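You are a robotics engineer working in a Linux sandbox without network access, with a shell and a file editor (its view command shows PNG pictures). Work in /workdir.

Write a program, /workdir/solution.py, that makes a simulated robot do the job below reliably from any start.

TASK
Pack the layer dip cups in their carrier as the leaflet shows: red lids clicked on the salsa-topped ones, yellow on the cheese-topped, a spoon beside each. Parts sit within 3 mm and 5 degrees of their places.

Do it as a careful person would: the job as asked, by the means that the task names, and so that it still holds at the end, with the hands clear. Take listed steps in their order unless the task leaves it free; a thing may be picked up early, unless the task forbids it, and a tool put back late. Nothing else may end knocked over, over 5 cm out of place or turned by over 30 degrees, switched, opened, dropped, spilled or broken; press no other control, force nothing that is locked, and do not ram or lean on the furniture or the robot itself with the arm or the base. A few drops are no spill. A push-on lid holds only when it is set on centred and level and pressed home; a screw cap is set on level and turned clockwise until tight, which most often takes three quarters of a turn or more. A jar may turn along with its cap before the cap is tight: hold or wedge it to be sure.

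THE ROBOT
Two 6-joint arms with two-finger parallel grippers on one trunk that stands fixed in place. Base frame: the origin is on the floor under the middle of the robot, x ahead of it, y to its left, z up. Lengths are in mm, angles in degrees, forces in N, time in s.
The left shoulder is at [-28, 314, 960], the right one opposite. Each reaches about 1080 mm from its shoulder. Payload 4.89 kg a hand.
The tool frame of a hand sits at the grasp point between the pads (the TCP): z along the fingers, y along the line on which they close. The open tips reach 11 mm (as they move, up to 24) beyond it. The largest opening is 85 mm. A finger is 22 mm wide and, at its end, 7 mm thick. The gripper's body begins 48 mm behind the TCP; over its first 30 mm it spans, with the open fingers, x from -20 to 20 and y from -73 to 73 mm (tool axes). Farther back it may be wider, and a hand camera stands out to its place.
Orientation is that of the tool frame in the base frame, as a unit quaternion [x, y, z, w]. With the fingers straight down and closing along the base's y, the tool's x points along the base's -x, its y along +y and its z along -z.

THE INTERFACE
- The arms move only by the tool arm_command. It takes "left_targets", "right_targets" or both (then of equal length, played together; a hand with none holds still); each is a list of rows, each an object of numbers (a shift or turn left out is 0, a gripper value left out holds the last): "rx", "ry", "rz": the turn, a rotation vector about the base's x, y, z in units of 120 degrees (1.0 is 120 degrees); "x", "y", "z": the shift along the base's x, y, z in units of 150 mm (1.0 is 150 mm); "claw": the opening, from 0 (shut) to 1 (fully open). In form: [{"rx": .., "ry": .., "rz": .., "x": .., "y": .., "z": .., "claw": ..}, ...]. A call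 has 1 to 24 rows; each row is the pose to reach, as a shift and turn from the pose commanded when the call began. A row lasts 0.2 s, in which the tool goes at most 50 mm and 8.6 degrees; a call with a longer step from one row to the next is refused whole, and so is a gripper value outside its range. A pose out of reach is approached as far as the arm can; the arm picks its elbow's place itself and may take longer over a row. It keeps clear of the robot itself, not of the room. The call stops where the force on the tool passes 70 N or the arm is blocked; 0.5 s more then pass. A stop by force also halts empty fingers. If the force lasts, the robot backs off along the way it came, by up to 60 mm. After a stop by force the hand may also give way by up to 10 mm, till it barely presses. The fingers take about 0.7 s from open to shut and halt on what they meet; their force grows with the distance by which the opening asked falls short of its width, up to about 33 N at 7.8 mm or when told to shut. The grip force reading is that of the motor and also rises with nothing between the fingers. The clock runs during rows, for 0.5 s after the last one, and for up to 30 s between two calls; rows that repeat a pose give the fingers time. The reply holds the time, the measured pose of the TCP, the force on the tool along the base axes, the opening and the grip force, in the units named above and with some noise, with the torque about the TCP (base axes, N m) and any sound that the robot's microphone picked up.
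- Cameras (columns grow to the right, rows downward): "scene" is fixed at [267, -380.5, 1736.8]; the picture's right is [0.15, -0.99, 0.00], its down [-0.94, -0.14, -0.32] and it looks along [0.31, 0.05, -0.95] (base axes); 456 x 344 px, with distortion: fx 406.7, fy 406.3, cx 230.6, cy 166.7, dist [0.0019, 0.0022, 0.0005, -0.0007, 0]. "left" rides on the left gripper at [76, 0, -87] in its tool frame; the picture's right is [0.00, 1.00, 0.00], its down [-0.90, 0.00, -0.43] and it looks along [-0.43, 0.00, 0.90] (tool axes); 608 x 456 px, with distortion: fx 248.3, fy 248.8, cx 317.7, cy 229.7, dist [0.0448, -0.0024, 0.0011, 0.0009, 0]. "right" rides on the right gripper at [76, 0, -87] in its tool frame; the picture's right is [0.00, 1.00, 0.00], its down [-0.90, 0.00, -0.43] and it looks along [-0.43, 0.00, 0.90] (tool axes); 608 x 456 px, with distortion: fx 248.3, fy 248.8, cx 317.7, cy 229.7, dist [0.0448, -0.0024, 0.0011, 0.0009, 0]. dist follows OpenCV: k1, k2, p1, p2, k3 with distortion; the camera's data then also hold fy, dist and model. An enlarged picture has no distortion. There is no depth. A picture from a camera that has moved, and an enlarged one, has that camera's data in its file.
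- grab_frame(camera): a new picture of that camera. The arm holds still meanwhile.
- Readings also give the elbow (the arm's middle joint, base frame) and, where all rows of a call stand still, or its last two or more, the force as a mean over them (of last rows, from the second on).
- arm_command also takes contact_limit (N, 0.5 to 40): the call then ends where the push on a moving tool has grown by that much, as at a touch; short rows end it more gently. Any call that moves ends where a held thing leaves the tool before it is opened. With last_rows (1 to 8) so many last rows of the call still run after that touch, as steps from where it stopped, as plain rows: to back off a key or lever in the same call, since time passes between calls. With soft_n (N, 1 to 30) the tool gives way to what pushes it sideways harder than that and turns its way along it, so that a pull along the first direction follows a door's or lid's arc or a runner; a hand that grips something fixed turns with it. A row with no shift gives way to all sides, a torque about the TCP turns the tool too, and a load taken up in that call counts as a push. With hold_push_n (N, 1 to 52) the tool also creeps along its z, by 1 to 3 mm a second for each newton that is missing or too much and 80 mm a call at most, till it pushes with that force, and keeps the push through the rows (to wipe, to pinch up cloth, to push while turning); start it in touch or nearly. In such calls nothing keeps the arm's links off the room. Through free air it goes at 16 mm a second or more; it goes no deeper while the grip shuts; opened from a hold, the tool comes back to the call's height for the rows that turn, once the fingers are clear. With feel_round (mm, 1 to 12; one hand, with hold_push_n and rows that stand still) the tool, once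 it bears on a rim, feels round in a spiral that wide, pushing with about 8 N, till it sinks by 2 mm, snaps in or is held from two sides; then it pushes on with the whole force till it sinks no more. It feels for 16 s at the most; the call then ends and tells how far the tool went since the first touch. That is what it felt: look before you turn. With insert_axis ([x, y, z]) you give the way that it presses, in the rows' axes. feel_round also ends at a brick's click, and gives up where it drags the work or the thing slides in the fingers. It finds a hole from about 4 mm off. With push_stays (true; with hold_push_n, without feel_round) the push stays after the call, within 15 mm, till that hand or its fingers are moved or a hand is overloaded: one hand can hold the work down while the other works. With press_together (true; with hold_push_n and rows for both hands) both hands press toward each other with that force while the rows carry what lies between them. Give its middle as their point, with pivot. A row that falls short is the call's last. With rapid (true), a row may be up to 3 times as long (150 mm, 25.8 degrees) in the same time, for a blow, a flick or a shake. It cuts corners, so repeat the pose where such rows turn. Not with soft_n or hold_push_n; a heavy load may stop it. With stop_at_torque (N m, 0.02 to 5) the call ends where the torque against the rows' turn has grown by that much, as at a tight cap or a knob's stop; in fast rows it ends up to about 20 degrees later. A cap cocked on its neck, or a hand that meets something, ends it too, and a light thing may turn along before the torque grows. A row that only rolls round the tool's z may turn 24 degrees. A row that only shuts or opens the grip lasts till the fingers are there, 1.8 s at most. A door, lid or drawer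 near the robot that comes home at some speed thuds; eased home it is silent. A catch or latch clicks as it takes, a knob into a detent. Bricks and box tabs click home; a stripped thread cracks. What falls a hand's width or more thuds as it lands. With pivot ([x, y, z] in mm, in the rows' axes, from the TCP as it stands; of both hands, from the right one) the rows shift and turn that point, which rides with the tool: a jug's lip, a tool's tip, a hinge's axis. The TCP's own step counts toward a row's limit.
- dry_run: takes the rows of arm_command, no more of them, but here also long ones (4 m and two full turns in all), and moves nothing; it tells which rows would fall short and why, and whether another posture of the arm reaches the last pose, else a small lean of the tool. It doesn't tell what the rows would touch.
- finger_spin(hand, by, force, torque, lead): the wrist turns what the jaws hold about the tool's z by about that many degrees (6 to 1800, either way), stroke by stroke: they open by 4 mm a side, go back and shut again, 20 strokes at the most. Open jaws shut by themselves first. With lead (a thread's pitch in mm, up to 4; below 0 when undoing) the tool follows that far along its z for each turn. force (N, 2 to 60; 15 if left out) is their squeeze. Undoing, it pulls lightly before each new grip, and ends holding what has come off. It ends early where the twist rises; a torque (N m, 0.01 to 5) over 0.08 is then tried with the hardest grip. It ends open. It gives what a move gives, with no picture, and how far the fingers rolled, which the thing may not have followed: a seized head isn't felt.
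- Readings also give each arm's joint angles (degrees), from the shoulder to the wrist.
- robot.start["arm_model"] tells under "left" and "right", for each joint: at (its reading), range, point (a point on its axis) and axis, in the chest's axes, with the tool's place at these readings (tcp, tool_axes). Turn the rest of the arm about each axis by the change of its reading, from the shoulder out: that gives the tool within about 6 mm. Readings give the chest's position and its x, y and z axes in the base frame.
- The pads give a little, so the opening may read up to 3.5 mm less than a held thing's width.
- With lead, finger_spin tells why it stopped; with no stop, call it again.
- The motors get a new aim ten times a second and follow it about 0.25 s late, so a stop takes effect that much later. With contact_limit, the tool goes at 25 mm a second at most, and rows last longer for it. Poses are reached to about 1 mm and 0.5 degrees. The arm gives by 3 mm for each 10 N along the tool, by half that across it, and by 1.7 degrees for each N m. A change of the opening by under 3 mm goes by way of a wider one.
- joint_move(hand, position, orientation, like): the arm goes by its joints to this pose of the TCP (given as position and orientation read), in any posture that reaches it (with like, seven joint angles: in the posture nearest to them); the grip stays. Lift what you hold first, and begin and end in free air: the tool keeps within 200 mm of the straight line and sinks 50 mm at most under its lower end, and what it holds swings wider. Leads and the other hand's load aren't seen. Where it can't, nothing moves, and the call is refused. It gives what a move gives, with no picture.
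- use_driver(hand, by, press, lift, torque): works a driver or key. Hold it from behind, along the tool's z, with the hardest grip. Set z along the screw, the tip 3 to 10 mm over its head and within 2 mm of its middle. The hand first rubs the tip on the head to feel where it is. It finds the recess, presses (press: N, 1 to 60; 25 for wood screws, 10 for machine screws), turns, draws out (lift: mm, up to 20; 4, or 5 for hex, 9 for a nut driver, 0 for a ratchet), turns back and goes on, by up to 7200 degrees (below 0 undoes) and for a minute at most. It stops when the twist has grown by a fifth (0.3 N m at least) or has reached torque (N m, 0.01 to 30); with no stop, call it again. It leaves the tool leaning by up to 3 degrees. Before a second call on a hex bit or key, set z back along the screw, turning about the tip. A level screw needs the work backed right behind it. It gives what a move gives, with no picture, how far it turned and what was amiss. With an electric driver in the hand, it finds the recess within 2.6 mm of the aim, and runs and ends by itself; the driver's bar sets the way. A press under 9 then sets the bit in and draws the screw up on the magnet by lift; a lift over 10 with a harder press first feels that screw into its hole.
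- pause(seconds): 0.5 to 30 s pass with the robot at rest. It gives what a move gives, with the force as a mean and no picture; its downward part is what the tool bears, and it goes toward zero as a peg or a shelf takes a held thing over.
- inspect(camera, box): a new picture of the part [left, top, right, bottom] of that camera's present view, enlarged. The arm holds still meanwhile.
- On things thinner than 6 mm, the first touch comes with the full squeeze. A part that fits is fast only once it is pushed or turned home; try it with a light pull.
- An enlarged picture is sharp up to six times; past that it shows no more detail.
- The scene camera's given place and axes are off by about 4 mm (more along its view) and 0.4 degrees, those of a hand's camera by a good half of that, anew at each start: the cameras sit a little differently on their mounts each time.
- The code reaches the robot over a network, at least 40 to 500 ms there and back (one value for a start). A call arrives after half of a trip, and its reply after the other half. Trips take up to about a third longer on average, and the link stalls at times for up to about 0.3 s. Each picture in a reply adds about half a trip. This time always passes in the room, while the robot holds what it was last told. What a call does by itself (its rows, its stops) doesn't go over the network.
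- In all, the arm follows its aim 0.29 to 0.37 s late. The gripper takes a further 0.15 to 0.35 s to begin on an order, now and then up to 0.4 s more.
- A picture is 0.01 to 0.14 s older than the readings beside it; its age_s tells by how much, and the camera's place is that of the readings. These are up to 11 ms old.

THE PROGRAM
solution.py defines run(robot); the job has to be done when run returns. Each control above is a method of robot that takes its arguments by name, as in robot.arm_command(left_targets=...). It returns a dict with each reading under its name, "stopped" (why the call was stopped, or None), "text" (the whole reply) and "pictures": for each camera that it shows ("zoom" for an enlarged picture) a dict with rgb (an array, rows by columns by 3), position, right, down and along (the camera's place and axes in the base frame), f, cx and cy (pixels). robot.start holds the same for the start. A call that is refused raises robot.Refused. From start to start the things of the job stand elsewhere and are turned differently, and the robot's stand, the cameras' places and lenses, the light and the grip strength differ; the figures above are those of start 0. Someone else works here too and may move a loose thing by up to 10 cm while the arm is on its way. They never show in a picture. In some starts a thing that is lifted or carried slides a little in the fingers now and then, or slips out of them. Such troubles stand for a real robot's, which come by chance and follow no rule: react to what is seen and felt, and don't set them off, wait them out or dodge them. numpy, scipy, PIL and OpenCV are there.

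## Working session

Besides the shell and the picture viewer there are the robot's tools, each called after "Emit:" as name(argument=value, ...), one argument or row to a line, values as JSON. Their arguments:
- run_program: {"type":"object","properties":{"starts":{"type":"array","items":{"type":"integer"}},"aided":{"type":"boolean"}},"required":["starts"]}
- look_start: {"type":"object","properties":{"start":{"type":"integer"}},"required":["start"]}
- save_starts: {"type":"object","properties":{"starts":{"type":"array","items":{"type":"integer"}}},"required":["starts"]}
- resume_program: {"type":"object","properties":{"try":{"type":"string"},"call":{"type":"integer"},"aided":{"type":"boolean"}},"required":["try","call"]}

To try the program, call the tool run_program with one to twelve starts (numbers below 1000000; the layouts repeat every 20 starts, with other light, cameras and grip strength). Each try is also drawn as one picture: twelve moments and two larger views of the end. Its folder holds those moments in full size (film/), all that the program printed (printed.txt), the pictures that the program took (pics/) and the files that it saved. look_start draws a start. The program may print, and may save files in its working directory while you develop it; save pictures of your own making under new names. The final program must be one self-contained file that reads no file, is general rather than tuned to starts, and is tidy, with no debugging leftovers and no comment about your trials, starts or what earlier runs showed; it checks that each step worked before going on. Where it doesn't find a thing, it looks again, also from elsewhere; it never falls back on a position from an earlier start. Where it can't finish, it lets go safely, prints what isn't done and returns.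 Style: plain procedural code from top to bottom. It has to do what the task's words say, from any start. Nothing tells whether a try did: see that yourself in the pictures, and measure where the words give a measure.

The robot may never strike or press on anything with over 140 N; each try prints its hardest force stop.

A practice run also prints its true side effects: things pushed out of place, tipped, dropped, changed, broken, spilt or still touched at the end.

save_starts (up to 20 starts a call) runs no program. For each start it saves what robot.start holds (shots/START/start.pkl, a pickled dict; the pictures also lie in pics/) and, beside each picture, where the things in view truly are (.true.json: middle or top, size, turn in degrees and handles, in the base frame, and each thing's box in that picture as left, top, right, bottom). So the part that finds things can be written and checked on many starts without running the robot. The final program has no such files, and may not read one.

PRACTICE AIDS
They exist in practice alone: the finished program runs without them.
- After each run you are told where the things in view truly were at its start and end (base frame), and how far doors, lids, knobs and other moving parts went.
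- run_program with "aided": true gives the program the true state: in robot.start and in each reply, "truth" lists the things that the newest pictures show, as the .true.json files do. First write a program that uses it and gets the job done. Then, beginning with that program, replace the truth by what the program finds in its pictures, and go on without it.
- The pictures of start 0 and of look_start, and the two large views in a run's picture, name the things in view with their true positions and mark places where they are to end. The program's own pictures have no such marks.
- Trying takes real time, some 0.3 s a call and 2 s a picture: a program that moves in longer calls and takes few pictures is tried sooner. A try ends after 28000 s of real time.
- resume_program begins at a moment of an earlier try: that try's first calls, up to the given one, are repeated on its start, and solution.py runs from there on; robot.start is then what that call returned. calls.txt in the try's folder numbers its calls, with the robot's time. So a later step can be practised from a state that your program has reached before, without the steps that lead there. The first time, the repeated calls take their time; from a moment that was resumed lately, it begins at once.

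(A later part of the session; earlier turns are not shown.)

Emit:
run_program(
  starts=[21,23,29,3,15],
  aided=true,
)

```text
start 21: the program ran to its end; ended at 755 s after 432 calls; force stops 0; side effects: none; picture: runs/015_start21/film.png
truly, at the start (base frame, mm): cup carrier middle [755.0, -301.0, 756.0], turned -90.0 degrees; hot dip cup middle [805.0, -99.0, 774.0], turned -99.0 degrees; tasting spoon middle [543.0, -201.0, 793.0], turned -87.0 degrees; hot dip cup middle [486.0, -19.0, 774.0], turned 4.0 degrees; tasting spoon middle [545.0, -239.0, 793.0], turned -87.0 degrees; mild dip cup middle [717.0, -130.0, 774.0], turned -20.0 degrees; tasting spoon middle [548.0, -277.0, 793.0], turned -87.0 degrees; mild dip cup middle [554.0, -93.0, 774.0], turned 5.0 degrees; tasting spoon middle [550.0, -315.0, 793.0], turned -87.0 degrees; red cup lid middle [634.0, -556.0, 747.0], turned 86.0 degrees; red cup lid middle [684.0, -475.0, 747.0], turned -104.0 degrees; yellow cup lid middle [571.0, -404.0, 747.0], turned -8.0 degrees; yellow cup lid middle [854.0, -546.0, 747.0], turned 123.0 degrees; auger middle [715.0, -5.0, 839.0], turned -90.0 degrees; heat knob middle [555.0, 30.0, 749.0], turned -90.0 degrees; auger bearing middle [630.0, 10.0, 757.0], turned -90.0 degrees
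truly, at the end (base frame, mm): cup carrier middle [756.0, -301.0, 756.0], turned -89.0 degrees; hot dip cup middle [716.0, -262.0, 778.0], turned -114.0 degrees; tasting spoon middle [794.0, -205.0, 793.0], turned -89.0 degrees; hot dip cup middle [794.0, -261.0, 778.0], turned -30.0 degrees; tasting spoon middle [715.0, -206.0, 793.0], turned -89.0 degrees; mild dip cup middle [796.0, -340.0, 778.0], turned -94.0 degrees; tasting spoon middle [795.0, -399.0, 793.0], turned -89.0 degrees; mild dip cup middle [718.0, -342.0, 778.0], turned 20.0 degrees; tasting spoon middle [718.0, -400.0, 793.0], turned -89.0 degrees; red cup lid middle [716.0, -262.0, 811.0], turned 26.0 degrees; red cup lid middle [794.0, -261.0, 811.0], turned -44.0 degrees; yellow cup lid middle [796.0, -340.0, 811.0], turned -82.0 degrees; yellow cup lid middle [718.0, -342.0, 811.0], turned 63.0 degrees; small fountain tier middle [551.0, 355.0, 755.0], turned -90.0 degrees; thumb nut middle [565.0, 160.0, 751.0], turned -90.0 degrees; spoon rest middle [546.0, -256.0, 752.0], turned -87.0 degrees
CHECK ok worst 2.4 tilt 3 []

start 23: the program ran to its end; ended at 944 s after 553 calls; force stops 0; side effects: none; picture: runs/015_start23/film.png
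truly, at the start (base frame, mm): cup carrier middle [683.0, -254.0, 756.0], turned -99.0 degrees; hot dip cup middle [791.0, -50.0, 774.0], turned -92.0 degrees; tasting spoon middle [522.0, -185.0, 793.0], turned -120.0 degrees; hot dip cup middle [479.0, -44.0, 774.0], turned -39.0 degrees; tasting spoon middle [503.0, -219.0, 793.0], turned -120.0 degrees; mild dip cup middle [700.0, -35.0, 774.0], turned 35.0 degrees; tasting spoon middle [484.0, -252.0, 793.0], turned -120.0 degrees; mild dip cup middle [568.0, -13.0, 774.0], turned 94.0 degrees; tasting spoon middle [466.0, -285.0, 793.0], turned -120.0 degrees; red cup lid middle [660.0, -507.0, 747.0], turned -140.0 degrees; red cup lid middle [569.0, -439.0, 747.0], turned 82.0 degrees; yellow cup lid middle [467.0, -492.0, 747.0], turned 62.0 degrees; yellow cup lid middle [760.0, -454.0, 747.0], turned 84.0 degrees; auger middle [665.0, 45.0, 839.0], turned -90.0 degrees; auger bearing middle [580.0, 60.0, 757.0], turned -90.0 degrees; heat knob middle [505.0, 80.0, 749.0], turned -90.0 degrees
truly, at the end (base frame, mm): cup carrier middle [685.0, -253.0, 756.0], turned -99.0 degrees; hot dip cup middle [803.0, -45.0, 774.0], turned -100.0 degrees; tasting spoon middle [738.0, -164.0, 793.0], turned -99.0 degrees; hot dip cup middle [730.0, -219.0, 778.0], turned -29.0 degrees; tasting spoon middle [662.0, -152.0, 793.0], turned -99.0 degrees; mild dip cup middle [717.0, -298.0, 778.0], turned 55.0 degrees; tasting spoon middle [708.0, -356.0, 793.0], turned -99.0 degrees; mild dip cup middle [640.0, -287.0, 778.0], turned 49.0 degrees; tasting spoon middle [630.0, -344.0, 793.0], turned -99.0 degrees; red cup lid middle [660.0, -507.0, 747.0], turned -140.0 degrees; red cup lid middle [730.0, -219.0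, 811.0], turned 27.0 degrees; yellow cup lid middle [640.0, -287.0, 811.0], turned -7.0 degrees; yellow cup lid middle [717.0, -298.0, 811.0], turned 116.0 degrees; small fountain tier middle [501.0, 405.0, 755.0], turned -90.0 degrees; thumb nut middle [515.0, 210.0, 751.0], turned -90.0 degrees; thumb nut middle [515.0, 148.0, 751.0], turned -90.0 degrees
Not done: a salsa cup is not in its place, as it would not go in.
Not done: a red lid has no cup to go on.
CHECK BAD worst 78.1 tilt 3 [('hot dip cup', -40.0, -39.0), ('red cup lid', -40.0, -39.0)]

start 29: the program ran to its end; ended at 726 s after 442 calls; force stops 0; side effects: none; picture: runs/015_start29/film.png
truly, at the start (base frame, mm): cup carrier middle [635.0, -335.0, 756.0], turned -90.0 degrees; hot dip cup middle [694.0, -135.0, 774.0], turned -88.0 degrees; tasting spoon middle [486.0, -299.0, 793.0], turned -94.0 degrees; hot dip cup middle [455.0, -83.0, 774.0], turned -176.0 degrees; tasting spoon middle [483.0, -337.0, 793.0], turned -94.0 degrees; mild dip cup middle [617.0, -137.0, 774.0], turned 22.0 degrees; tasting spoon middle [481.0, -375.0, 793.0], turned -94.0 degrees; mild dip cup middle [453.0, -186.0, 774.0], turned 62.0 degrees; tasting spoon middle [478.0, -413.0, 793.0], turned -94.0 degrees; red cup lid middle [734.0, -614.0, 747.0], turned 47.0 degrees; red cup lid middle [520.0, -602.0, 747.0], turned -89.0 degrees; yellow cup lid middle [509.0, -508.0, 747.0], turned -150.0 degrees; yellow cup lid middle [620.0, -546.0, 747.0], turned 38.0 degrees; auger middle [615.0, -55.0, 839.0], turned -90.0 degrees; fountain tower middle [710.0, -10.0, 824.0], turned -90.0 degrees; auger bearing middle [530.0, -40.0, 757.0], turned -90.0 degrees
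truly, at the end (base frame, mm): cup carrier middle [633.0, -335.0, 756.0], turned -91.0 degrees; hot dip cup middle [594.0, -294.0, 778.0], turned -88.0 degrees; tasting spoon middle [672.0, -240.0, 793.0], turned -90.0 degrees; hot dip cup middle [672.0, -296.0, 778.0], turned 138.0 degrees; tasting spoon middle [595.0, -239.0, 793.0], turned -90.0 degrees; mild dip cup middle [672.0, -375.0, 778.0], turned -9.0 degrees; tasting spoon middle [671.0, -434.0, 793.0], turned -91.0 degrees; mild dip cup middle [593.0, -376.0, 778.0], turned 76.0 degrees; tasting spoon middle [592.0, -433.0, 793.0], turned -91.0 degrees; red cup lid middle [594.0, -294.0, 811.0], turned 2.0 degrees; red cup lid middle [672.0, -296.0, 811.0], turned -120.0 degrees; yellow cup lid middle [672.0, -375.0, 811.0], turned -135.0 degrees; yellow cup lid middle [593.0, -376.0, 811.0], turned 23.0 degrees; small fountain tier middle [451.0, 305.0, 755.0], turned -90.0 degrees; medium fountain tier middle [520.0, 417.0, 756.0], turned -90.0 degrees; auger middle [615.0, -55.0, 839.0], turned -90.0 degrees
CHECK ok worst 2.1 tilt 2 []

start 3: the program ran to its end; ended at 803 s after 440 calls; force stops 0; side effects: none; picture: runs/015_start3/film.png
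truly, at the start (base frame, mm): cup carrier middle [683.0, -254.0, 756.0], turned -99.0 degrees; hot dip cup middle [791.0, -50.0, 774.0], turned -92.0 degrees; tasting spoon middle [522.0, -185.0, 793.0], turned -120.0 degrees; hot dip cup middle [479.0, -44.0, 774.0], turned -39.0 degrees; tasting spoon middle [503.0, -218.0, 793.0], turned -120.0 degrees; mild dip cup middle [700.0, -35.0, 774.0], turned 35.0 degrees; tasting spoon middle [484.0, -252.0, 793.0], turned -120.0 degrees; mild dip cup middle [568.0, -13.0, 774.0], turned 94.0 degrees; tasting spoon middle [466.0, -285.0, 793.0], turned -120.0 degrees; red cup lid middle [660.0, -507.0, 747.0], turned -140.0 degrees; red cup lid middle [569.0, -439.0, 747.0], turned 82.0 degrees; yellow cup lid middle [467.0, -492.0, 747.0], turned 62.0 degrees; yellow cup lid middle [760.0, -453.0, 747.0], turned 84.0 degrees; auger middle [665.0, 45.0, 839.0], turned -90.0 degrees; auger bearing middle [580.0, 60.0, 757.0], turned -90.0 degrees; spoon rest middle [495.0, -233.0, 752.0], turned -120.0 degrees
truly, at the end (base frame, mm): cup carrier middle [680.0, -253.0, 756.0], turned -99.0 degrees; hot dip cup middle [649.0, -207.0, 778.0], turned -115.0 degrees; tasting spoon middle [733.0, -164.0, 793.0], turned -99.0 degrees; hot dip cup middle [725.0, -219.0, 778.0], turned -35.0 degrees; tasting spoon middle [656.0, -152.0, 793.0], turned -99.0 degrees; mild dip cup middle [712.0, -298.0, 778.0], turned 39.0 degrees; tasting spoon middle [703.0, -356.0, 793.0], turned -99.0 degrees; mild dip cup middle [636.0, -286.0, 778.0], turned 71.0 degrees; tasting spoon middle [627.0, -344.0, 793.0], turned -98.0 degrees; red cup lid middle [649.0, -207.0, 811.0], turned 166.0 degrees; red cup lid middle [725.0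, -219.0, 811.0], turned 27.0 degrees; yellow cup lid middle [636.0, -286.0, 811.0], turned 24.0 degrees; yellow cup lid middle [712.0, -298.0, 811.0], turned 118.0 degrees; small fountain tier middle [501.0, 405.0, 755.0], turned -90.0 degrees; thumb nut middle [515.0, 210.0, 751.0], turned -90.0 degrees; thumb nut middle [515.0, 148.0, 751.0], turned -90.0 degrees
CHECK ok worst 1.5 tilt 3 []

start 15: the program ran to its end; ended at 601 s after 417 calls; force stops 0; side effects: none; picture: runs/015_start15/film.png
truly, at the start (base frame, mm): cup carrier middle [736.0, -254.0, 756.0], turned -89.0 degrees; hot dip cup middle [807.0, -71.0, 774.0], turned -121.0 degrees; tasting spoon middle [551.0, -189.0, 793.0], turned -79.0 degrees; hot dip cup middle [544.0, -70.0, 774.0], turned 151.0 degrees; tasting spoon middle [559.0, -227.0, 793.0], turned -79.0 degrees; mild dip cup middle [707.0, -53.0, 774.0], turned 9.0 degrees; tasting spoon middle [566.0, -264.0, 793.0], turned -79.0 degrees; mild dip cup middle [627.0, -50.0, 774.0], turned 10.0 degrees; tasting spoon middle [573.0, -301.0, 793.0], turned -79.0 degrees; red cup lid middle [687.0, -422.0, 747.0], turned -99.0 degrees; red cup lid middle [680.0, -523.0, 747.0], turned 113.0 degrees; yellow cup lid middle [561.0, -413.0, 747.0], turned -26.0 degrees; yellow cup lid middle [791.0, -427.0, 747.0], turned -97.0 degrees; auger middle [715.0, 45.0, 839.0], turned -90.0 degrees; heat knob middle [555.0, 80.0, 749.0], turned -90.0 degrees; auger bearing middle [630.0, 60.0, 757.0], turned -90.0 degrees
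truly, at the end (base frame, mm): cup carrier middle [736.0, -253.0, 756.0], turned -89.0 degrees; hot dip cup middle [696.0, -214.0, 778.0], turned -120.0 degrees; tasting spoon middle [774.0, -156.0, 793.0], turned -89.0 degrees; hot dip cup middle [775.0, -212.0, 778.0], turned 153.0 degrees; tasting spoon middle [696.0, -158.0, 793.0], turned -89.0 degrees; mild dip cup middle [776.0, -292.0, 778.0], turned 25.0 degrees; tasting spoon middle [777.0, -351.0, 793.0], turned -89.0 degrees; mild dip cup middle [698.0, -294.0, 778.0], turned 26.0 degrees; tasting spoon middle [699.0, -352.0, 793.0], turned -89.0 degrees; red cup lid middle [775.0, -212.0, 811.0], turned -128.0 degrees; red cup lid middle [696.0, -214.0, 811.0], turned 55.0 degrees; yellow cup lid middle [698.0, -294.0, 811.0], turned -25.0 degrees; yellow cup lid middle [776.0, -292.0, 811.0], turned -142.0 degrees; small fountain tier middle [551.0, 405.0, 755.0], turned -90.0 degrees; thumb nut middle [565.0, 210.0, 751.0], turned -90.0 degrees; spoon rest middle [561.0, -240.0, 752.0], turned -79.0 degrees
CHECK ok worst 1.7 tilt 3 []
```

```bash
cd /workdir && python ev.py 015 && wc -l src/*.py && cat dev.py
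```

```text
015_start3 #9@556 rim | #9@580 feel | #9@580 the right tool went since the first touch: [-0.2, -0.2, -0.8] [0. | #12@802 CHECK ok worst 1.5 tilt 3 []
015_start15 #12@546  row 5 : the held thing left the tool; the  | #12@550 F2 gap 22.4 | #12@550 F1 | #12@600 CHECK ok worst 1.7 tilt 3 []
015_start21 #12@718 rim | #12@754 CHECK ok worst 2.4 tilt 3 []
015_start23 #2@133 tilt11 | #2@133 HELD tilt11 [-5.5, 1.4, 25.0] pic32 | #2@137 rim | #2@137 F1 | #2@148 tilt11 | #2@148 HELD tilt11 [-5.5, 0.8, 26.0] pic34 | #2@152 rim | #2@152 F1 | #2@163 tilt11 | #2@163 HELD tilt11 [-5.8, 1.3, 25.7] pic36 | #2@167 rim | #2@167 F1 | #2@178 tilt11 | #2@178 HELD tilt11 [-5.5, 1.4, 25.9] pic38 | ... | #11@943 CHECK BAD worst 78.1 tilt 3 
015_start29 #9@488 rim | #12@694 feel | #12@694 the right tool went since the first touch: [-0.6, -1.0, -0.6] [1. | #12@725 CHECK ok worst 2.1 tilt 2 []
   14 src/a_head.py
   87 src/b_geom.py
  129 src/c_parts.py
  282 src/d_vision.py
  147 src/e_moving.py
  256 src/f_finding.py
  328 src/g_steps.py
 1243 total

# ---- development harness
import pickle, traceback, time as _time
np.set_printoptions(precision=1, suppress=True, linewidth=220)
_OUT = open('out.txt', 'w'); _LOG = []; _S = dict(depth=0, truth=[], job=None)
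def _say(*a):
    _OUT.write(f"{_S['job'].reading['time'] if _S['job'] else 0:6.1f} " + '  ' * _S['depth'] + ' '.join(str(x) for x in a) + '\n'); _OUT.flush()
_NM = {'salsa cup': ('hot dip cup', 34), 'cheese cup': ('mild dip cup', 34), 'red lid': ('red cup lid', 7), 'yellow lid': ('yellow cup lid', 7), 'spoon': ('tasting spoon', 49), 'handle': ('tasting spoon', 49), 'carrier': ('cup carrier', -16), 'rack': ('spoon rest', -12)}
def _vs(kind, pose):
    n, h = _NM[kind]; c = put(pose, (0, 0, h)); ts = [t for t in _S['truth'] if t['name'] == n]
    if not ts: return ''
    t = min(ts, key=lambda t: norm(c - t['centre']))
    return f"err {c - t['centre']} truetilt {t['tilt']}" + (f" dyaw {heading(pose) - t['yaw']:.0f}" if h in (49, -16, -12) else '')
def _show(x):
    if isinstance(x, np.ndarray) and x.shape == (4, 4):
        return f"<{x[:3, 3]} h{heading(x @ DOWN if x[2, 2] < 0 else x):.0f} l{lean(x):.1f}>"
    if isinstance(x, SimpleNamespace): return getattr(x, 'kind', '.')
    if isinstance(x, (list, range)): return '[..]'
    if isinstance(x, float): return f'{x:.2f}'
    return str(x)[:90]
def _wrap(name, enter=True):
    f = globals()[name]
    def g(*a, **k):
        if a and hasattr(a[0], 'robot'): _S['job'] = a[0]
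        if enter: _say(name, *[_show(x) for x in a[1:]])
        _S['depth'] += enter
        try: r = f(*a, **k)
        except Stuck as e:
            _say('STUCK', e); raise
        finally: _S['depth'] -= enter
        job = _S['job']
        if name == 'fit': _say('fit', a[1], _show(r[0]), f'share {r[1]:.2f}', _vs(a[1], r[0]), f'pic{len(_LOG) - 1}'); _LOG[-1].setdefault('fits', []).append((a[1], r[0], r[1], a[2], a[3], a[4]))
        elif name == 'note_counter': _say('wall', job.wall, 'front', job.front)
        elif name == 'settle': _say('settle miss', (a[1] - hand_pose(job.reading) @ a[2])[:3, 3])
        elif name == 'measure_held': _say('held', job.held.pose[:3, 3], turn_between(DOWN, job.held.pose), 'gap', job.reading['right_finger_gap'], _vs(job.held.kind, hand_pose(job.reading) @ job.held.pose), f'pic{len(_LOG) - 1}')
        elif name == 'holding':
            if not r: _say('NOTE not holding, gap', job.reading['right_finger_gap'], 'at', job.reading['right_position'])
        elif name == 'take': _say('->', r, 'gap', job.reading['right_finger_gap'])
        elif name == 'get_ready': _say('loose', [(t.kind, t.pose[:2, 3]) for t in job.loose], 'counter', job.counter, 'cam', job.camera_error[:3, 3]); _S['map'] = job.clear.copy()
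        elif r is not None and not isinstance(r, SimpleNamespace): _say('->' if enter else name, _show(r) if not isinstance(r, list) else r)
        return r
    globals()[name] = g
for _n in 'get_ready find_carrier calibrate survey pack fetch_round fetch_spoon close_in take seat_cup seat_lid seat_spoon check_packed put_back feel_in set_right look_around'.split(): _wrap(_n)
for _n in 'fit holding choose note_counter settle measure_held lower spoons_in'.split(): _wrap(_n, False)
_ms = match_skin
def match_skin(job, view, kind, guesses):
    g, sh = _ms(job, view, kind, guesses); P = tipped_pose(kind, g[:3], g[3], g[4])
    _say('skin', kind, g, f'share {sh:.2f}', _vs(kind, P), f'n{len(guesses)} pic{len(_LOG) - 1}'); _LOG[-1].setdefault('skins', []).append((kind, P, sh))
    return g, sh
if 'drop' in _EXTRA:
    _bo = bring_over; _done = set()
    def bring_over(job, place, yaws, height):
        key = (job.held.kind, tuple(np.sign(place[:2, 3]))); kind = job.held.kind
        if key not in _done and kind != 'spoon':
            _done.add(key); rg = np.random.default_rng(int(abs(job.carrier[0, 3] + job.white[0]) * 1000) + len(_done))
            tool = hand_pose(job.reading); to = put(job.carrier, place[:3, 3]) - tool[:3, 3]
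            f = rg.choice([0, 0, .2, .4]); h = rg.uniform(40, 130) if f == 0 else 150
            up = at_height(tool, job.counter + h + job.held.pose[2, 3]); rise(job, max(up[2, 3] - tool[2, 3], 0))
            for _ in range(8):
                t = shift(*(to * (f, f, 0))) @ up @ turn(y=rg.choice([-1, 1]) * (rg.uniform(15, 45) if kind in CUPS else rg.uniform(35, 60)))
                if lean(t) < 62 and crowding(job, [t], 60, None)[0] < .3 and in_reach(job, t): move(job, t); break
            _say('DROP', kind, f, _show(hand_pose(job.reading)))
            set_fingers(job, 85); set_fingers(job, 0)
            raise Stuck('dropped')
        return _bo(job, place, yaws, height)
class _Robot:
    def __init__(s, r): s.r = r; s.start = r.start; s.Refused = r.Refused
    def __getattr__(s, n):
        def g(**k):
            x = getattr(s.r, n)(**k)
            if x.get('pictures'):
                _S['truth'] = x.get('truth', []); job = _S['job']
                _LOG.append(dict(pic=list(x['pictures'].values())[0], read={a: b for a, b in job.reading.items() if a.startswith('right')}, truth=_S['truth'], white=job.white.copy(), camera_error=job.camera_error, mount=job.mount, counter=job.counter, carrier=job.carrier))
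            elif n != 'dry_run':
                for l in x['text'].split('\n'):
                    if l and not l.startswith(('left', 'right_', 'right joints', 'chest', 'time', 'truth')): _say('NOTE', l[:200], x.get('right_force'))
            return x
        return g
def _check(robot):
    T = robot.grab_frame(camera='right').get('truth')
    if not T: return
    c = [t for t in T if t['name'] == 'cup carrier']
    if not c: _say('CHECK no carrier'); return
    C = shift(*c[0]['centre']) @ turn(z=c[0]['yaw']); worst = 0; bad = []; tl = 0
    want = [('hot dip cup' if x < 0 else 'mild dip cup', x, y, 22) for x, y in WELLS] + [('red cup lid' if x < 0 else 'yellow cup lid', x, y, 55) for x, y in WELLS] + [('tasting spoon', x, y, 37) for x, y in SLOTS]
    for n, x, y, z in want:
        ts = [t for t in T if t['name'] == n]; g = put(C, (x, y, z))
        if not ts: bad.append((n, 'unseen')); continue
        t = min(ts, key=lambda t: norm(g - t['centre'])); d = norm(g - t['centre']); worst = max(worst, d); tl = max(tl, t['tilt'])
        dy = abs((t['yaw'] - c[0]['yaw'] + 180) % 360 - 180) if 'spoon' in n else 0
        if d > 3 or t['tilt'] > 4 or dy > 4 or abs(g[2] - t['centre'][2]) > 1.1: bad.append((n, x, y, t['centre'] - g, t['tilt'], dy))
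    bad = [(t['name'], t['centre'], t['tilt']) for t in T if t['tilt'] > 10 and t['name'] in [w[0] for w in want]] + [b[:3] for b in bad]
    _say('CHECK', 'BAD' if bad else 'ok', f'worst {worst:.1f} tilt {tl}', bad); print('CHECK', 'BAD' if bad else 'ok', f'worst {worst:.1f} tilt {tl}', bad)
_run = run
def run(robot):
    t = _time.process_time()
    try: _run(_Robot(robot))
    except Exception: _say(traceback.format_exc()); raise
    finally:
        _check(robot)
        _say('cpu', _time.process_time() - t, 'pics', len(_LOG))
        for e in _LOG: e['pic'] = {k: v for k, v in e['pic'].items()}
        pickle.dump((_LOG, _S.get('map')), open('log.pkl', 'wb'))
```

```bash
cd /workdir && cat src/a_head.py src/b_geom.py src/c_parts.py src/e_moving.py
```

```text
"""Pack four layer dip cups into their carrier, click their lids on and add a spoon to each.

The right arm does the work and its hand camera does the seeing. Lengths are in mm and
angles in degrees. A pose is a 4x4 matrix in the base frame.
"""
from types import SimpleNamespace

import cv2
import numpy as np
from numpy.linalg import inv, norm
from scipy.optimize import least_squares
from scipy.spatial.distance import cdist
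from scipy.spatial.transform import Rotation

# ---------------------------------------------------------------------------- geometry


def shift(x=0.0, y=0.0, z=0.0):
    pose = np.eye(4)
    pose[:3, 3] = x, y, z
    return pose


def turn(x=0.0, y=0.0, z=0.0):
    """Pose that turns by a rotation vector."""
    pose = np.eye(4)
    pose[:3, :3] = Rotation.from_rotvec([x, y, z], degrees=True).as_matrix()
    return pose


def nudge(six):
    return shift(*six[:3]) @ turn(*six[3:])


def put(pose, points):
    return np.asarray(points, float) @ pose[:3, :3].T + pose[:3, 3]


def turn_between(start, end):
    """Rotation vector, about the base axes, that leads from one pose to another."""
    return Rotation.from_matrix(end[:3, :3] @ start[:3, :3].T).as_rotvec(degrees=True)


def heading(pose):
    """The turn about the vertical, told by the y axis, so that a tilt about it does not count."""
    return np.degrees(np.arctan2(-pose[0, 1], pose[1, 1]))


def lean(pose):
    return np.degrees(np.arccos(min(abs(pose[2, 2]), 1)))


def tipping(pose):
    """The angle from upright, up to 180 degrees."""
    return lean(pose) if pose[2, 2] > 0 else 180 - lean(pose)


def apart(first, second):
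    """Level distance between two poses."""
    return norm(first[:2, 3] - second[:2, 3])


def at_height(pose, z):
    return shift(z=z - pose[2, 3]) @ pose


def box(xs, ys, zs):
    return np.stack(np.meshgrid(xs, ys, zs, indexing="ij"), axis=-1).reshape(-1, 3).astype(float)


def circle(radius, z, x=0.0, y=0.0):
    angle = np.radians(np.arange(0, 360, 7.5))
    return np.c_[x + radius * np.cos(angle), y + radius * np.sin(angle), np.full(len(angle), z)]


def patch(half_x, half_y, z, step=2):
    """Points that fill a level rectangle."""
    return box(np.arange(-half_x, half_x + 1, step), np.arange(-half_y, half_y + 1, step), [z])


def disc(radius, z, step=2):
    points = patch(radius, radius, z, step)
    return points[norm(points[:, :2], axis=1) <= radius]


def sweep(start, end):
    """Points on the surface that a line of (radius, z) sweeps about the z axis, and normals
    as long as the area that each point stands for."""
    count = 233
    radius, z = np.linspace(start, end, count).T
    outward = np.c_[np.cos(2.4 * np.arange(count)), np.sin(2.4 * np.arange(count))]
    normals = np.c_[outward * (end[1] - start[1]), np.full(count, start[0] - end[0])]
    return np.c_[outward * radius[:, None], z], normals * radius[:, None]


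def frame(half_x, half_y, z):
    """Points along the sides of a level rectangle."""
    points = patch(half_x, half_y, z)
    return points[(np.abs(points[:, 0]) > half_x - 3) | (np.abs(points[:, 1]) > half_y - 3)]


# ---------------------------------------------------------------------------- the parts
# The carrier's and the spoon rack's pose is the middle of the top; x runs from the HOT to
# the MILD end, and along the rack. A cup's or lid's pose is the middle of its underside.
# A spoon's pose is the end of its handle, with z toward the bowl and x out of its hollow.

CUPS, LIDS = ("salsa cup", "cheese cup"), ("red lid", "yellow lid")
CARRIER_HEIGHT, SOCKET_DEPTH = 32.0, 28.0
WELLS = [(-40.0, 39.0), (-40.0, -39.0), (40.0, 39.0), (40.0, -39.0)]
SLOTS = [(-97.0, 39.0), (-97.0, -39.0), (97.0, 39.0), (97.0, -39.0)]
CUP_HEIGHT, TOPPING_HEIGHT = 68.0, 63.0
LID_HEIGHT, LID_SEAT = 14.0, 60.0
RACK_HEIGHT, RACK_DEPTH, RACK_SLOTS = 24.0, 20.0, [-57.0, -19.0, 19.0, 57.0]

CUP_EDGE = np.r_[circle(20.2, 0), circle(25.9, CUP_HEIGHT)]
LID_EDGE = np.r_[circle(28.9, 0), circle(28.9, 11.5), circle(27.7, LID_HEIGHT)]
SPOON_EDGE = box((-4, 4), (-8, 8), (0, 98))

# face: the height of the part that shows best. width: the gap of the fingers that hold it.
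# wide, loose: their opening on the way to it and away from it. hold, depth: the height of
# the grip, and how far the fingertips go past it. rests: the tippings at which it lies still.
CUP = SimpleNamespace(face=TOPPING_HEIGHT, width=(46, 54), wide=70, loose=64, edge=CUP_EDGE,
                      middle=CUP_HEIGHT / 2, hold=CUP_HEIGHT - 9, depth=20, rests=(0, 85.2))
LID = SimpleNamespace(face=LID_HEIGHT, width=(54, 60), wide=74, loose=68, edge=LID_EDGE,
                      middle=LID_HEIGHT / 2, hold=LID_HEIGHT / 2, depth=8, rests=(0, 90, 180))
SPOON = SimpleNamespace(face=50.0, width=(1.5, 6), wide=22, loose=14, edge=SPOON_EDGE)
SIZES = {**dict.fromkeys(CUPS, CUP), **dict.fromkeys(LIDS, LID), "spoon": SPOON}

# Points on the top of what the hand has to keep clear of.
TOPS = {"carrier": patch(112, 84, 0, 8),
        "rack": np.r_[patch(78, 20, 0, 6), box(np.arange(-63, 64, 6), (-9, 0, 9), [78])],
        "spoon": patch(4, 8, 98, 4),
        **dict.fromkeys(CUPS, np.r_[circle(26, CUP_HEIGHT), disc(24, CUP_HEIGHT, 8)]),
        **dict.fromkeys(LIDS, np.r_[circle(29, LID_HEIGHT), disc(24, LID_HEIGHT, 8)])}

# Weights on red, green and blue that make a surface stand out from what lies around it,
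# and the floor under which all colours count alike.
BROWN = (1.0, 0.0, -1.0), -2.0
HOLE = (-1.0, 0.0, 1.0), -2.0
RED = (1.0, -1.0, 0.0), -2.0
YELLOW = (0.0, 1.0, -1.2), -2.0
TEAL = (-1.0, 0.6, 0.4), 0.0
DIP = (0.25, 0.0, -1.0), -2.0
BRIGHT = (0.4, 0.4, 0.2), 0.0
SHADE = (-1.0, 0.0, 0.0), -3.0

# Seen from the side of its x axis, a topping ends at its own far edge and at the near rim.
TOPPING_EDGE = np.r_[circle(24.85, TOPPING_HEIGHT)[12:37], np.roll(circle(25, 67.5), 12, 0)[:25]]
BOWL_EDGE = np.concatenate([circle(size, x)[:, ::-1] * (1, 9.3, 13) + (0, 0, 85) for size, x in
                            ((1, 1.75), (1, 1.15), (0.8, 0), (0.6, -0.85), (0.3, -1.7))])

# An outline is a convex set of points and the weights that are higher inside than outside.
OUTLINES = {
    "carrier": [(box((-112, 112), (-84, 84), [0]), BROWN),
                (box((-73, -7), (-11, 11), [0]), RED),
                (box((7, 73), (-11, 11), [0]), YELLOW)]
    + [(circle(23.2, 0, x, y), HOLE) for x, y in WELLS]
    + [(box((x - 2.3, x + 2.3), (y - 5.3, y + 5.3), [0]), HOLE) for x, y in SLOTS],
    "rack": [(box((-78, 78), (-20, 20), [0]), BRIGHT)],
    "salsa cup": [(TOPPING_EDGE, DIP)],
    "cheese cup": [(TOPPING_EDGE, DIP)],
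    "red lid": [(LID_EDGE, RED), (circle(21.1, LID_HEIGHT), SHADE)],
    "yellow lid": [(LID_EDGE, YELLOW), (circle(21.1, LID_HEIGHT), SHADE)],
    "spoon": [(box((-1.3, 1.3), (-4.5, 4.5), (24, 74)), TEAL), (BOWL_EDGE, TEAL)],
}

# A pattern tells a thing by zones: level points, their colours and the least share of them.
PATTERNS = {
    "carrier": [(frame(106, 78, 0), ["card"], 0.5),
                (frame(120, 92, 0), ["not card"], 0.5),
                (patch(30, 8, 0) - (40, 0, 0), ["red"], 0.0)],
    "rack": [(frame(74, 16, 0), ["white", "teal"], 0.65),
             (frame(84, 26, 0), ["not white"], 0.5),
             (box(RACK_SLOTS, np.arange(-6, 7), [30]), ["teal"], 0.01)],
    "salsa cup": [(disc(22, TOPPING_HEIGHT), ["red", "pepper"], 0.65),
                  (disc(16, TOPPING_HEIGHT), ["pepper"], 0.25),
                  (circle(22, TOPPING_HEIGHT), ["red"], 0.35),
                  (circle(33, TOPPING_HEIGHT), ["counter"], 0.2)],
    "cheese cup": [(disc(22, TOPPING_HEIGHT), ["golden", "olive"], 0.75),
                   (disc(16, TOPPING_HEIGHT), ["olive"], 0.2),
                   (circle(21, TOPPING_HEIGHT), ["golden"], 0.65),
                   (circle(33, TOPPING_HEIGHT), ["counter"], 0.2)],
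    "red lid": [(disc(26, LID_HEIGHT), ["red"], 0.88),
                (circle(38, LID_HEIGHT), ["counter"], 0.2)],
    "yellow lid": [(disc(26, LID_HEIGHT), ["golden"], 0.88),
                   (disc(16, LID_HEIGHT), ["not olive"], 0.85),
                   (circle(38, LID_HEIGHT), ["counter"], 0.2)],
}

# A skin tells a cup or a lid however it lies: the surfaces that have a clear colour.
CUP_BANDS = [sweep((22.3, 28), (23.2, 39.3)), sweep((23.7, 45.7), (24.3, 53.3)),
             sweep((24.3, 53.3), (25.1, 63)), sweep((25.1, 63), (0, 63))]
LID_FACES = [sweep((0, 0), (28.9, 0)), sweep((28.9, 0), (28.7, 14)), sweep((28.7, 14), (0, 14))]
SKINS = {"salsa cup": list(zip(CUP_BANDS, ("green", "golden", "red", "red"))),
         "cheese cup": list(zip(CUP_BANDS, ("green", "red", "golden", "yellow"))),
         "red lid": [(face, "red") for face in LID_FACES],
         "yellow lid": [(face, "yellow") for face in LID_FACES]}


def middle_of(kind, pose):
    return put(pose, (0, 0, SIZES[kind].middle))


def body(kind, pose):
    """Points around a cup, a lid or a spoon."""
    return put(pose, SIZES[kind].edge)


def tipped_pose(kind, middle, yaw, tip):
    """The pose of a cup or lid that is tipped about its middle toward a heading."""
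    return shift(*middle) @ turn(z=yaw) @ turn(y=tip) @ shift(z=-SIZES[kind].middle)


def fingertip_reach(gap):
    """How far the fingertips stand beyond the tool point; they swing out as they close."""
    return np.sqrt(57.1 ** 2 - (gap / 2 - 4.9) ** 2) - 32.5


def hand_boxes(gap):
    """Boxes around the fingers, their links and the palm, in the tool frame."""
    pad, tip = gap / 2, fingertip_reach(gap)
    boxes = [((-20, 20), (-45, 45), (-90, -48)), ((-38, 38), (-38, 38), (-90, -75))]
    for side in (-1, 1):
        boxes += [((-11, 11), (side * pad, side * (pad + 7)), (tip - 38, tip)),
                  ((-8, 8), (side * pad, side * (pad + 16)), (tip - 38, tip - 8)),
                  ((-20, 20), (side * pad, side * (pad + 20)), (tip - 55, tip - 38)),
                  ((-20, 20), (side * min(pad, 20), side * max(pad + 32, 62)), (-90, tip - 45))]
    return boxes


# ---------------------------------------------------------------------------- moving

DOWN = turn(y=180)
TRAVEL_HEIGHT = 210.0  # of the tool point over the counter
SLANT = 45  # the most that the hand leans
WORK_AREA = (560.0, -310.0)  # middle of the part of the counter that the arm reaches


class Stuck(Exception):
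    """A step cannot be finished; the text says why."""


class Missing(Stuck):
    """A thing shows from none of the overviews."""


def hand_pose(reading, hand="right"):
    pose = shift(*reading[hand + "_position"])
    pose[:3, :3] = Rotation.from_quat(reading[hand + "_orientation"]).as_matrix()
    return pose


def row(start, end, share=1.0):
    numbers = np.r_[(end - start)[:3, 3] / 150, turn_between(start, end) / 120] * share
    return dict(zip(("x", "y", "z", "rx", "ry", "rz"), numbers.tolist()))


def move(job, target, step=40.0, hand="right", **options):
    """Go straight to a pose in rows of step mm; returns why the arm stopped early, if it did."""
    start = hand_pose(job.reading, hand)
    count = 1 + int(max(norm((target - start)[:3, 3]) / step,
                        norm(turn_between(start, target)) / 8))
    for done in range(0, count, 23):
        rows = [row(start, target, k / count) for k in range(1, min(23, count - done) + 1)]
        job.reading = job.robot.arm_command(**{hand + "_targets": rows + rows[-1:]}, **options)
        if job.reading["stopped"]:
            break
    return job.reading["stopped"]


def settle(job, goal, held, tolerance):
    """Bring a pose that rides with the tool to a goal, to within a level tolerance."""
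    move(job, goal @ inv(held), step=5, contact_limit=4)
    for _ in range(6):
        tool = hand_pose(job.reading)
        miss = (goal - tool @ held)[:3, 3]
        if norm(miss[:2]) < tolerance or job.reading["stopped"]:
            break
        move(job, shift(*miss) @ tool, step=5, contact_limit=4)


def set_fingers(job, gap):
    job.reading = job.robot.arm_command(right_targets=[{"claw": gap / 85}])


def route(job, target):
    """Poses that lead up to the travel height and on to the place over a target."""
    ends = hand_pose(job.reading), target
    height = job.counter + TRAVEL_HEIGHT + 30 * (max(lean(pose) for pose in ends) > 38)
    return [at_height(pose, max(pose[2, 3], height)) for pose in ends]


def travel(job, target):
    for pose in route(job, target):
        if np.abs(pose - hand_pose(job.reading)).max() > 0.01:
            stopped = move(job, pose, step=25 if job.held else 40)
            if stopped:
                raise Stuck(stopped)


def rise(job, height):
    """Go straight up by some mm, gently at first."""
    tool = hand_pose(job.reading)
    return move(job, shift(z=height) @ tool, step=12)


def wrist_housing(job, tool):
    """Points along the axis of the wrist's housing, which stands out to the right."""
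    wrist = put(tool, (0, 0, -242))
    x, y = (wrist - job.shoulder)[:2]
    swing = np.arctan2(y, x) - np.arcsin(min(134 / np.hypot(x, y), 1))
    left = np.array([-np.sin(swing), np.cos(swing), 0])
    link = np.cross(tool[:3, 2], left)
    return wrist - 100 * link / norm(link) - np.outer(np.linspace(0, 187, 5), left)


def in_reach(job, target):
    """Whether the arm can go to a tool pose from above, with its wrist clear of the wall."""
    near, *_, far = wrist_housing(job, target)
    if abs(heading(target)) > 150 or far[1] - 0.24 * abs(far[0] - near[0]) < job.wall + 25:
        return False
    rows = [row(hand_pose(job.reading), pose) for pose in route(job, target) + [target]]
    return "every row is in reach" in job.robot.dry_run(right_targets=rows)["text"]


def obstacles(job, besides=None):
    """Points on the tops of the known things, and high points over all else on the counter."""
    known = [put(job.carrier, TOPS["carrier"])]
    known += [put(job.carrier @ thing.pose, TOPS[thing.kind]) for thing in job.packed]
    known += [put(thing.pose, TOPS[thing.kind]) for thing in job.loose if thing is not besides]
    taken = ~job.clear & (job.grid[..., 0] > job.front)
    taken = cv2.morphologyEx(taken.astype(np.uint8), cv2.MORPH_OPEN, np.ones((4, 4)))
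    unknown = job.grid[::2, ::2][taken[::2, ::2] > 0] + (0, 0, TRAVEL_HEIGHT)
    return np.concatenate(known + [unknown])


def crowding(job, tools, gap, besides):
    """For each tool pose, a measure of how near the hand and the wrist come to other things."""
    camera, wrist = ((55, 100), (-25, 25), (-115, -80)), ((-35, 35), (-35, 35), (-240, -110))
    hand = np.concatenate([box(*(np.linspace(*edge, 3) for edge in edges))
                           for edges in hand_boxes(gap) + [camera, wrist]])
    tops, sums = obstacles(job, besides), []
    for tool in tools:
        housing = wrist_housing(job, tool)[:, None] + box((-30, 30), (-30, 30), [-35])
        points = np.r_[put(tool, hand), housing.reshape(-1, 3)]
        low, high = points.min(axis=0) - 18, points.max(axis=0) + (18, 18, np.inf)
        near = tops[np.all((tops > low) & (tops < high), axis=1)]
        level, above = cdist(points[:, :2], near[:, :2]), points[:, 2:] - near[:, 2]
        room = np.hypot(level, np.maximum(above, 0)).min(axis=1, initial=np.inf)
        room = np.minimum(room, points[:, 1] - job.wall)
        sums.append(np.sum(np.maximum(1 - room / 18, 0) ** 2))
    return np.array(sums)


def choose(job, tools, gap, besides=None, then=None):
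    """Of these tool poses, one in reach that leaves the hand most room and leans least.

    then is a pose, in the tool's frame, that the hand has to be able to take afterward.
    """
    stages = [np.eye(4)] if then is None else [np.eye(4), then]
    costs = [0.1 * lean(tool) + 0.003 * abs(heading(tool) - 30) for tool in tools]
    for stage in stages:
        costs = costs + crowding(job, [tool @ stage for tool in tools], gap, besides)
    for index in np.argsort(costs):
        if all(in_reach(job, tools[index] @ stage) for stage in stages):
            return tools[index]
    raise Stuck("it is out of reach")


def free_spots(job):
    """The places on the counter that have the most room around them."""
    spots = patch(200, 280, job.counter, 40) + (*WORK_AREA, 0)
    room = cdist(spots[:, :2], obstacles(job)[:, :2]).min(axis=1)
    room = np.minimum(room, spots[:, 0] - job.front)
    return [spots[index] for index in np.argsort(-room)[:8] if room[index] > min(50, room.max() - 1)]
```

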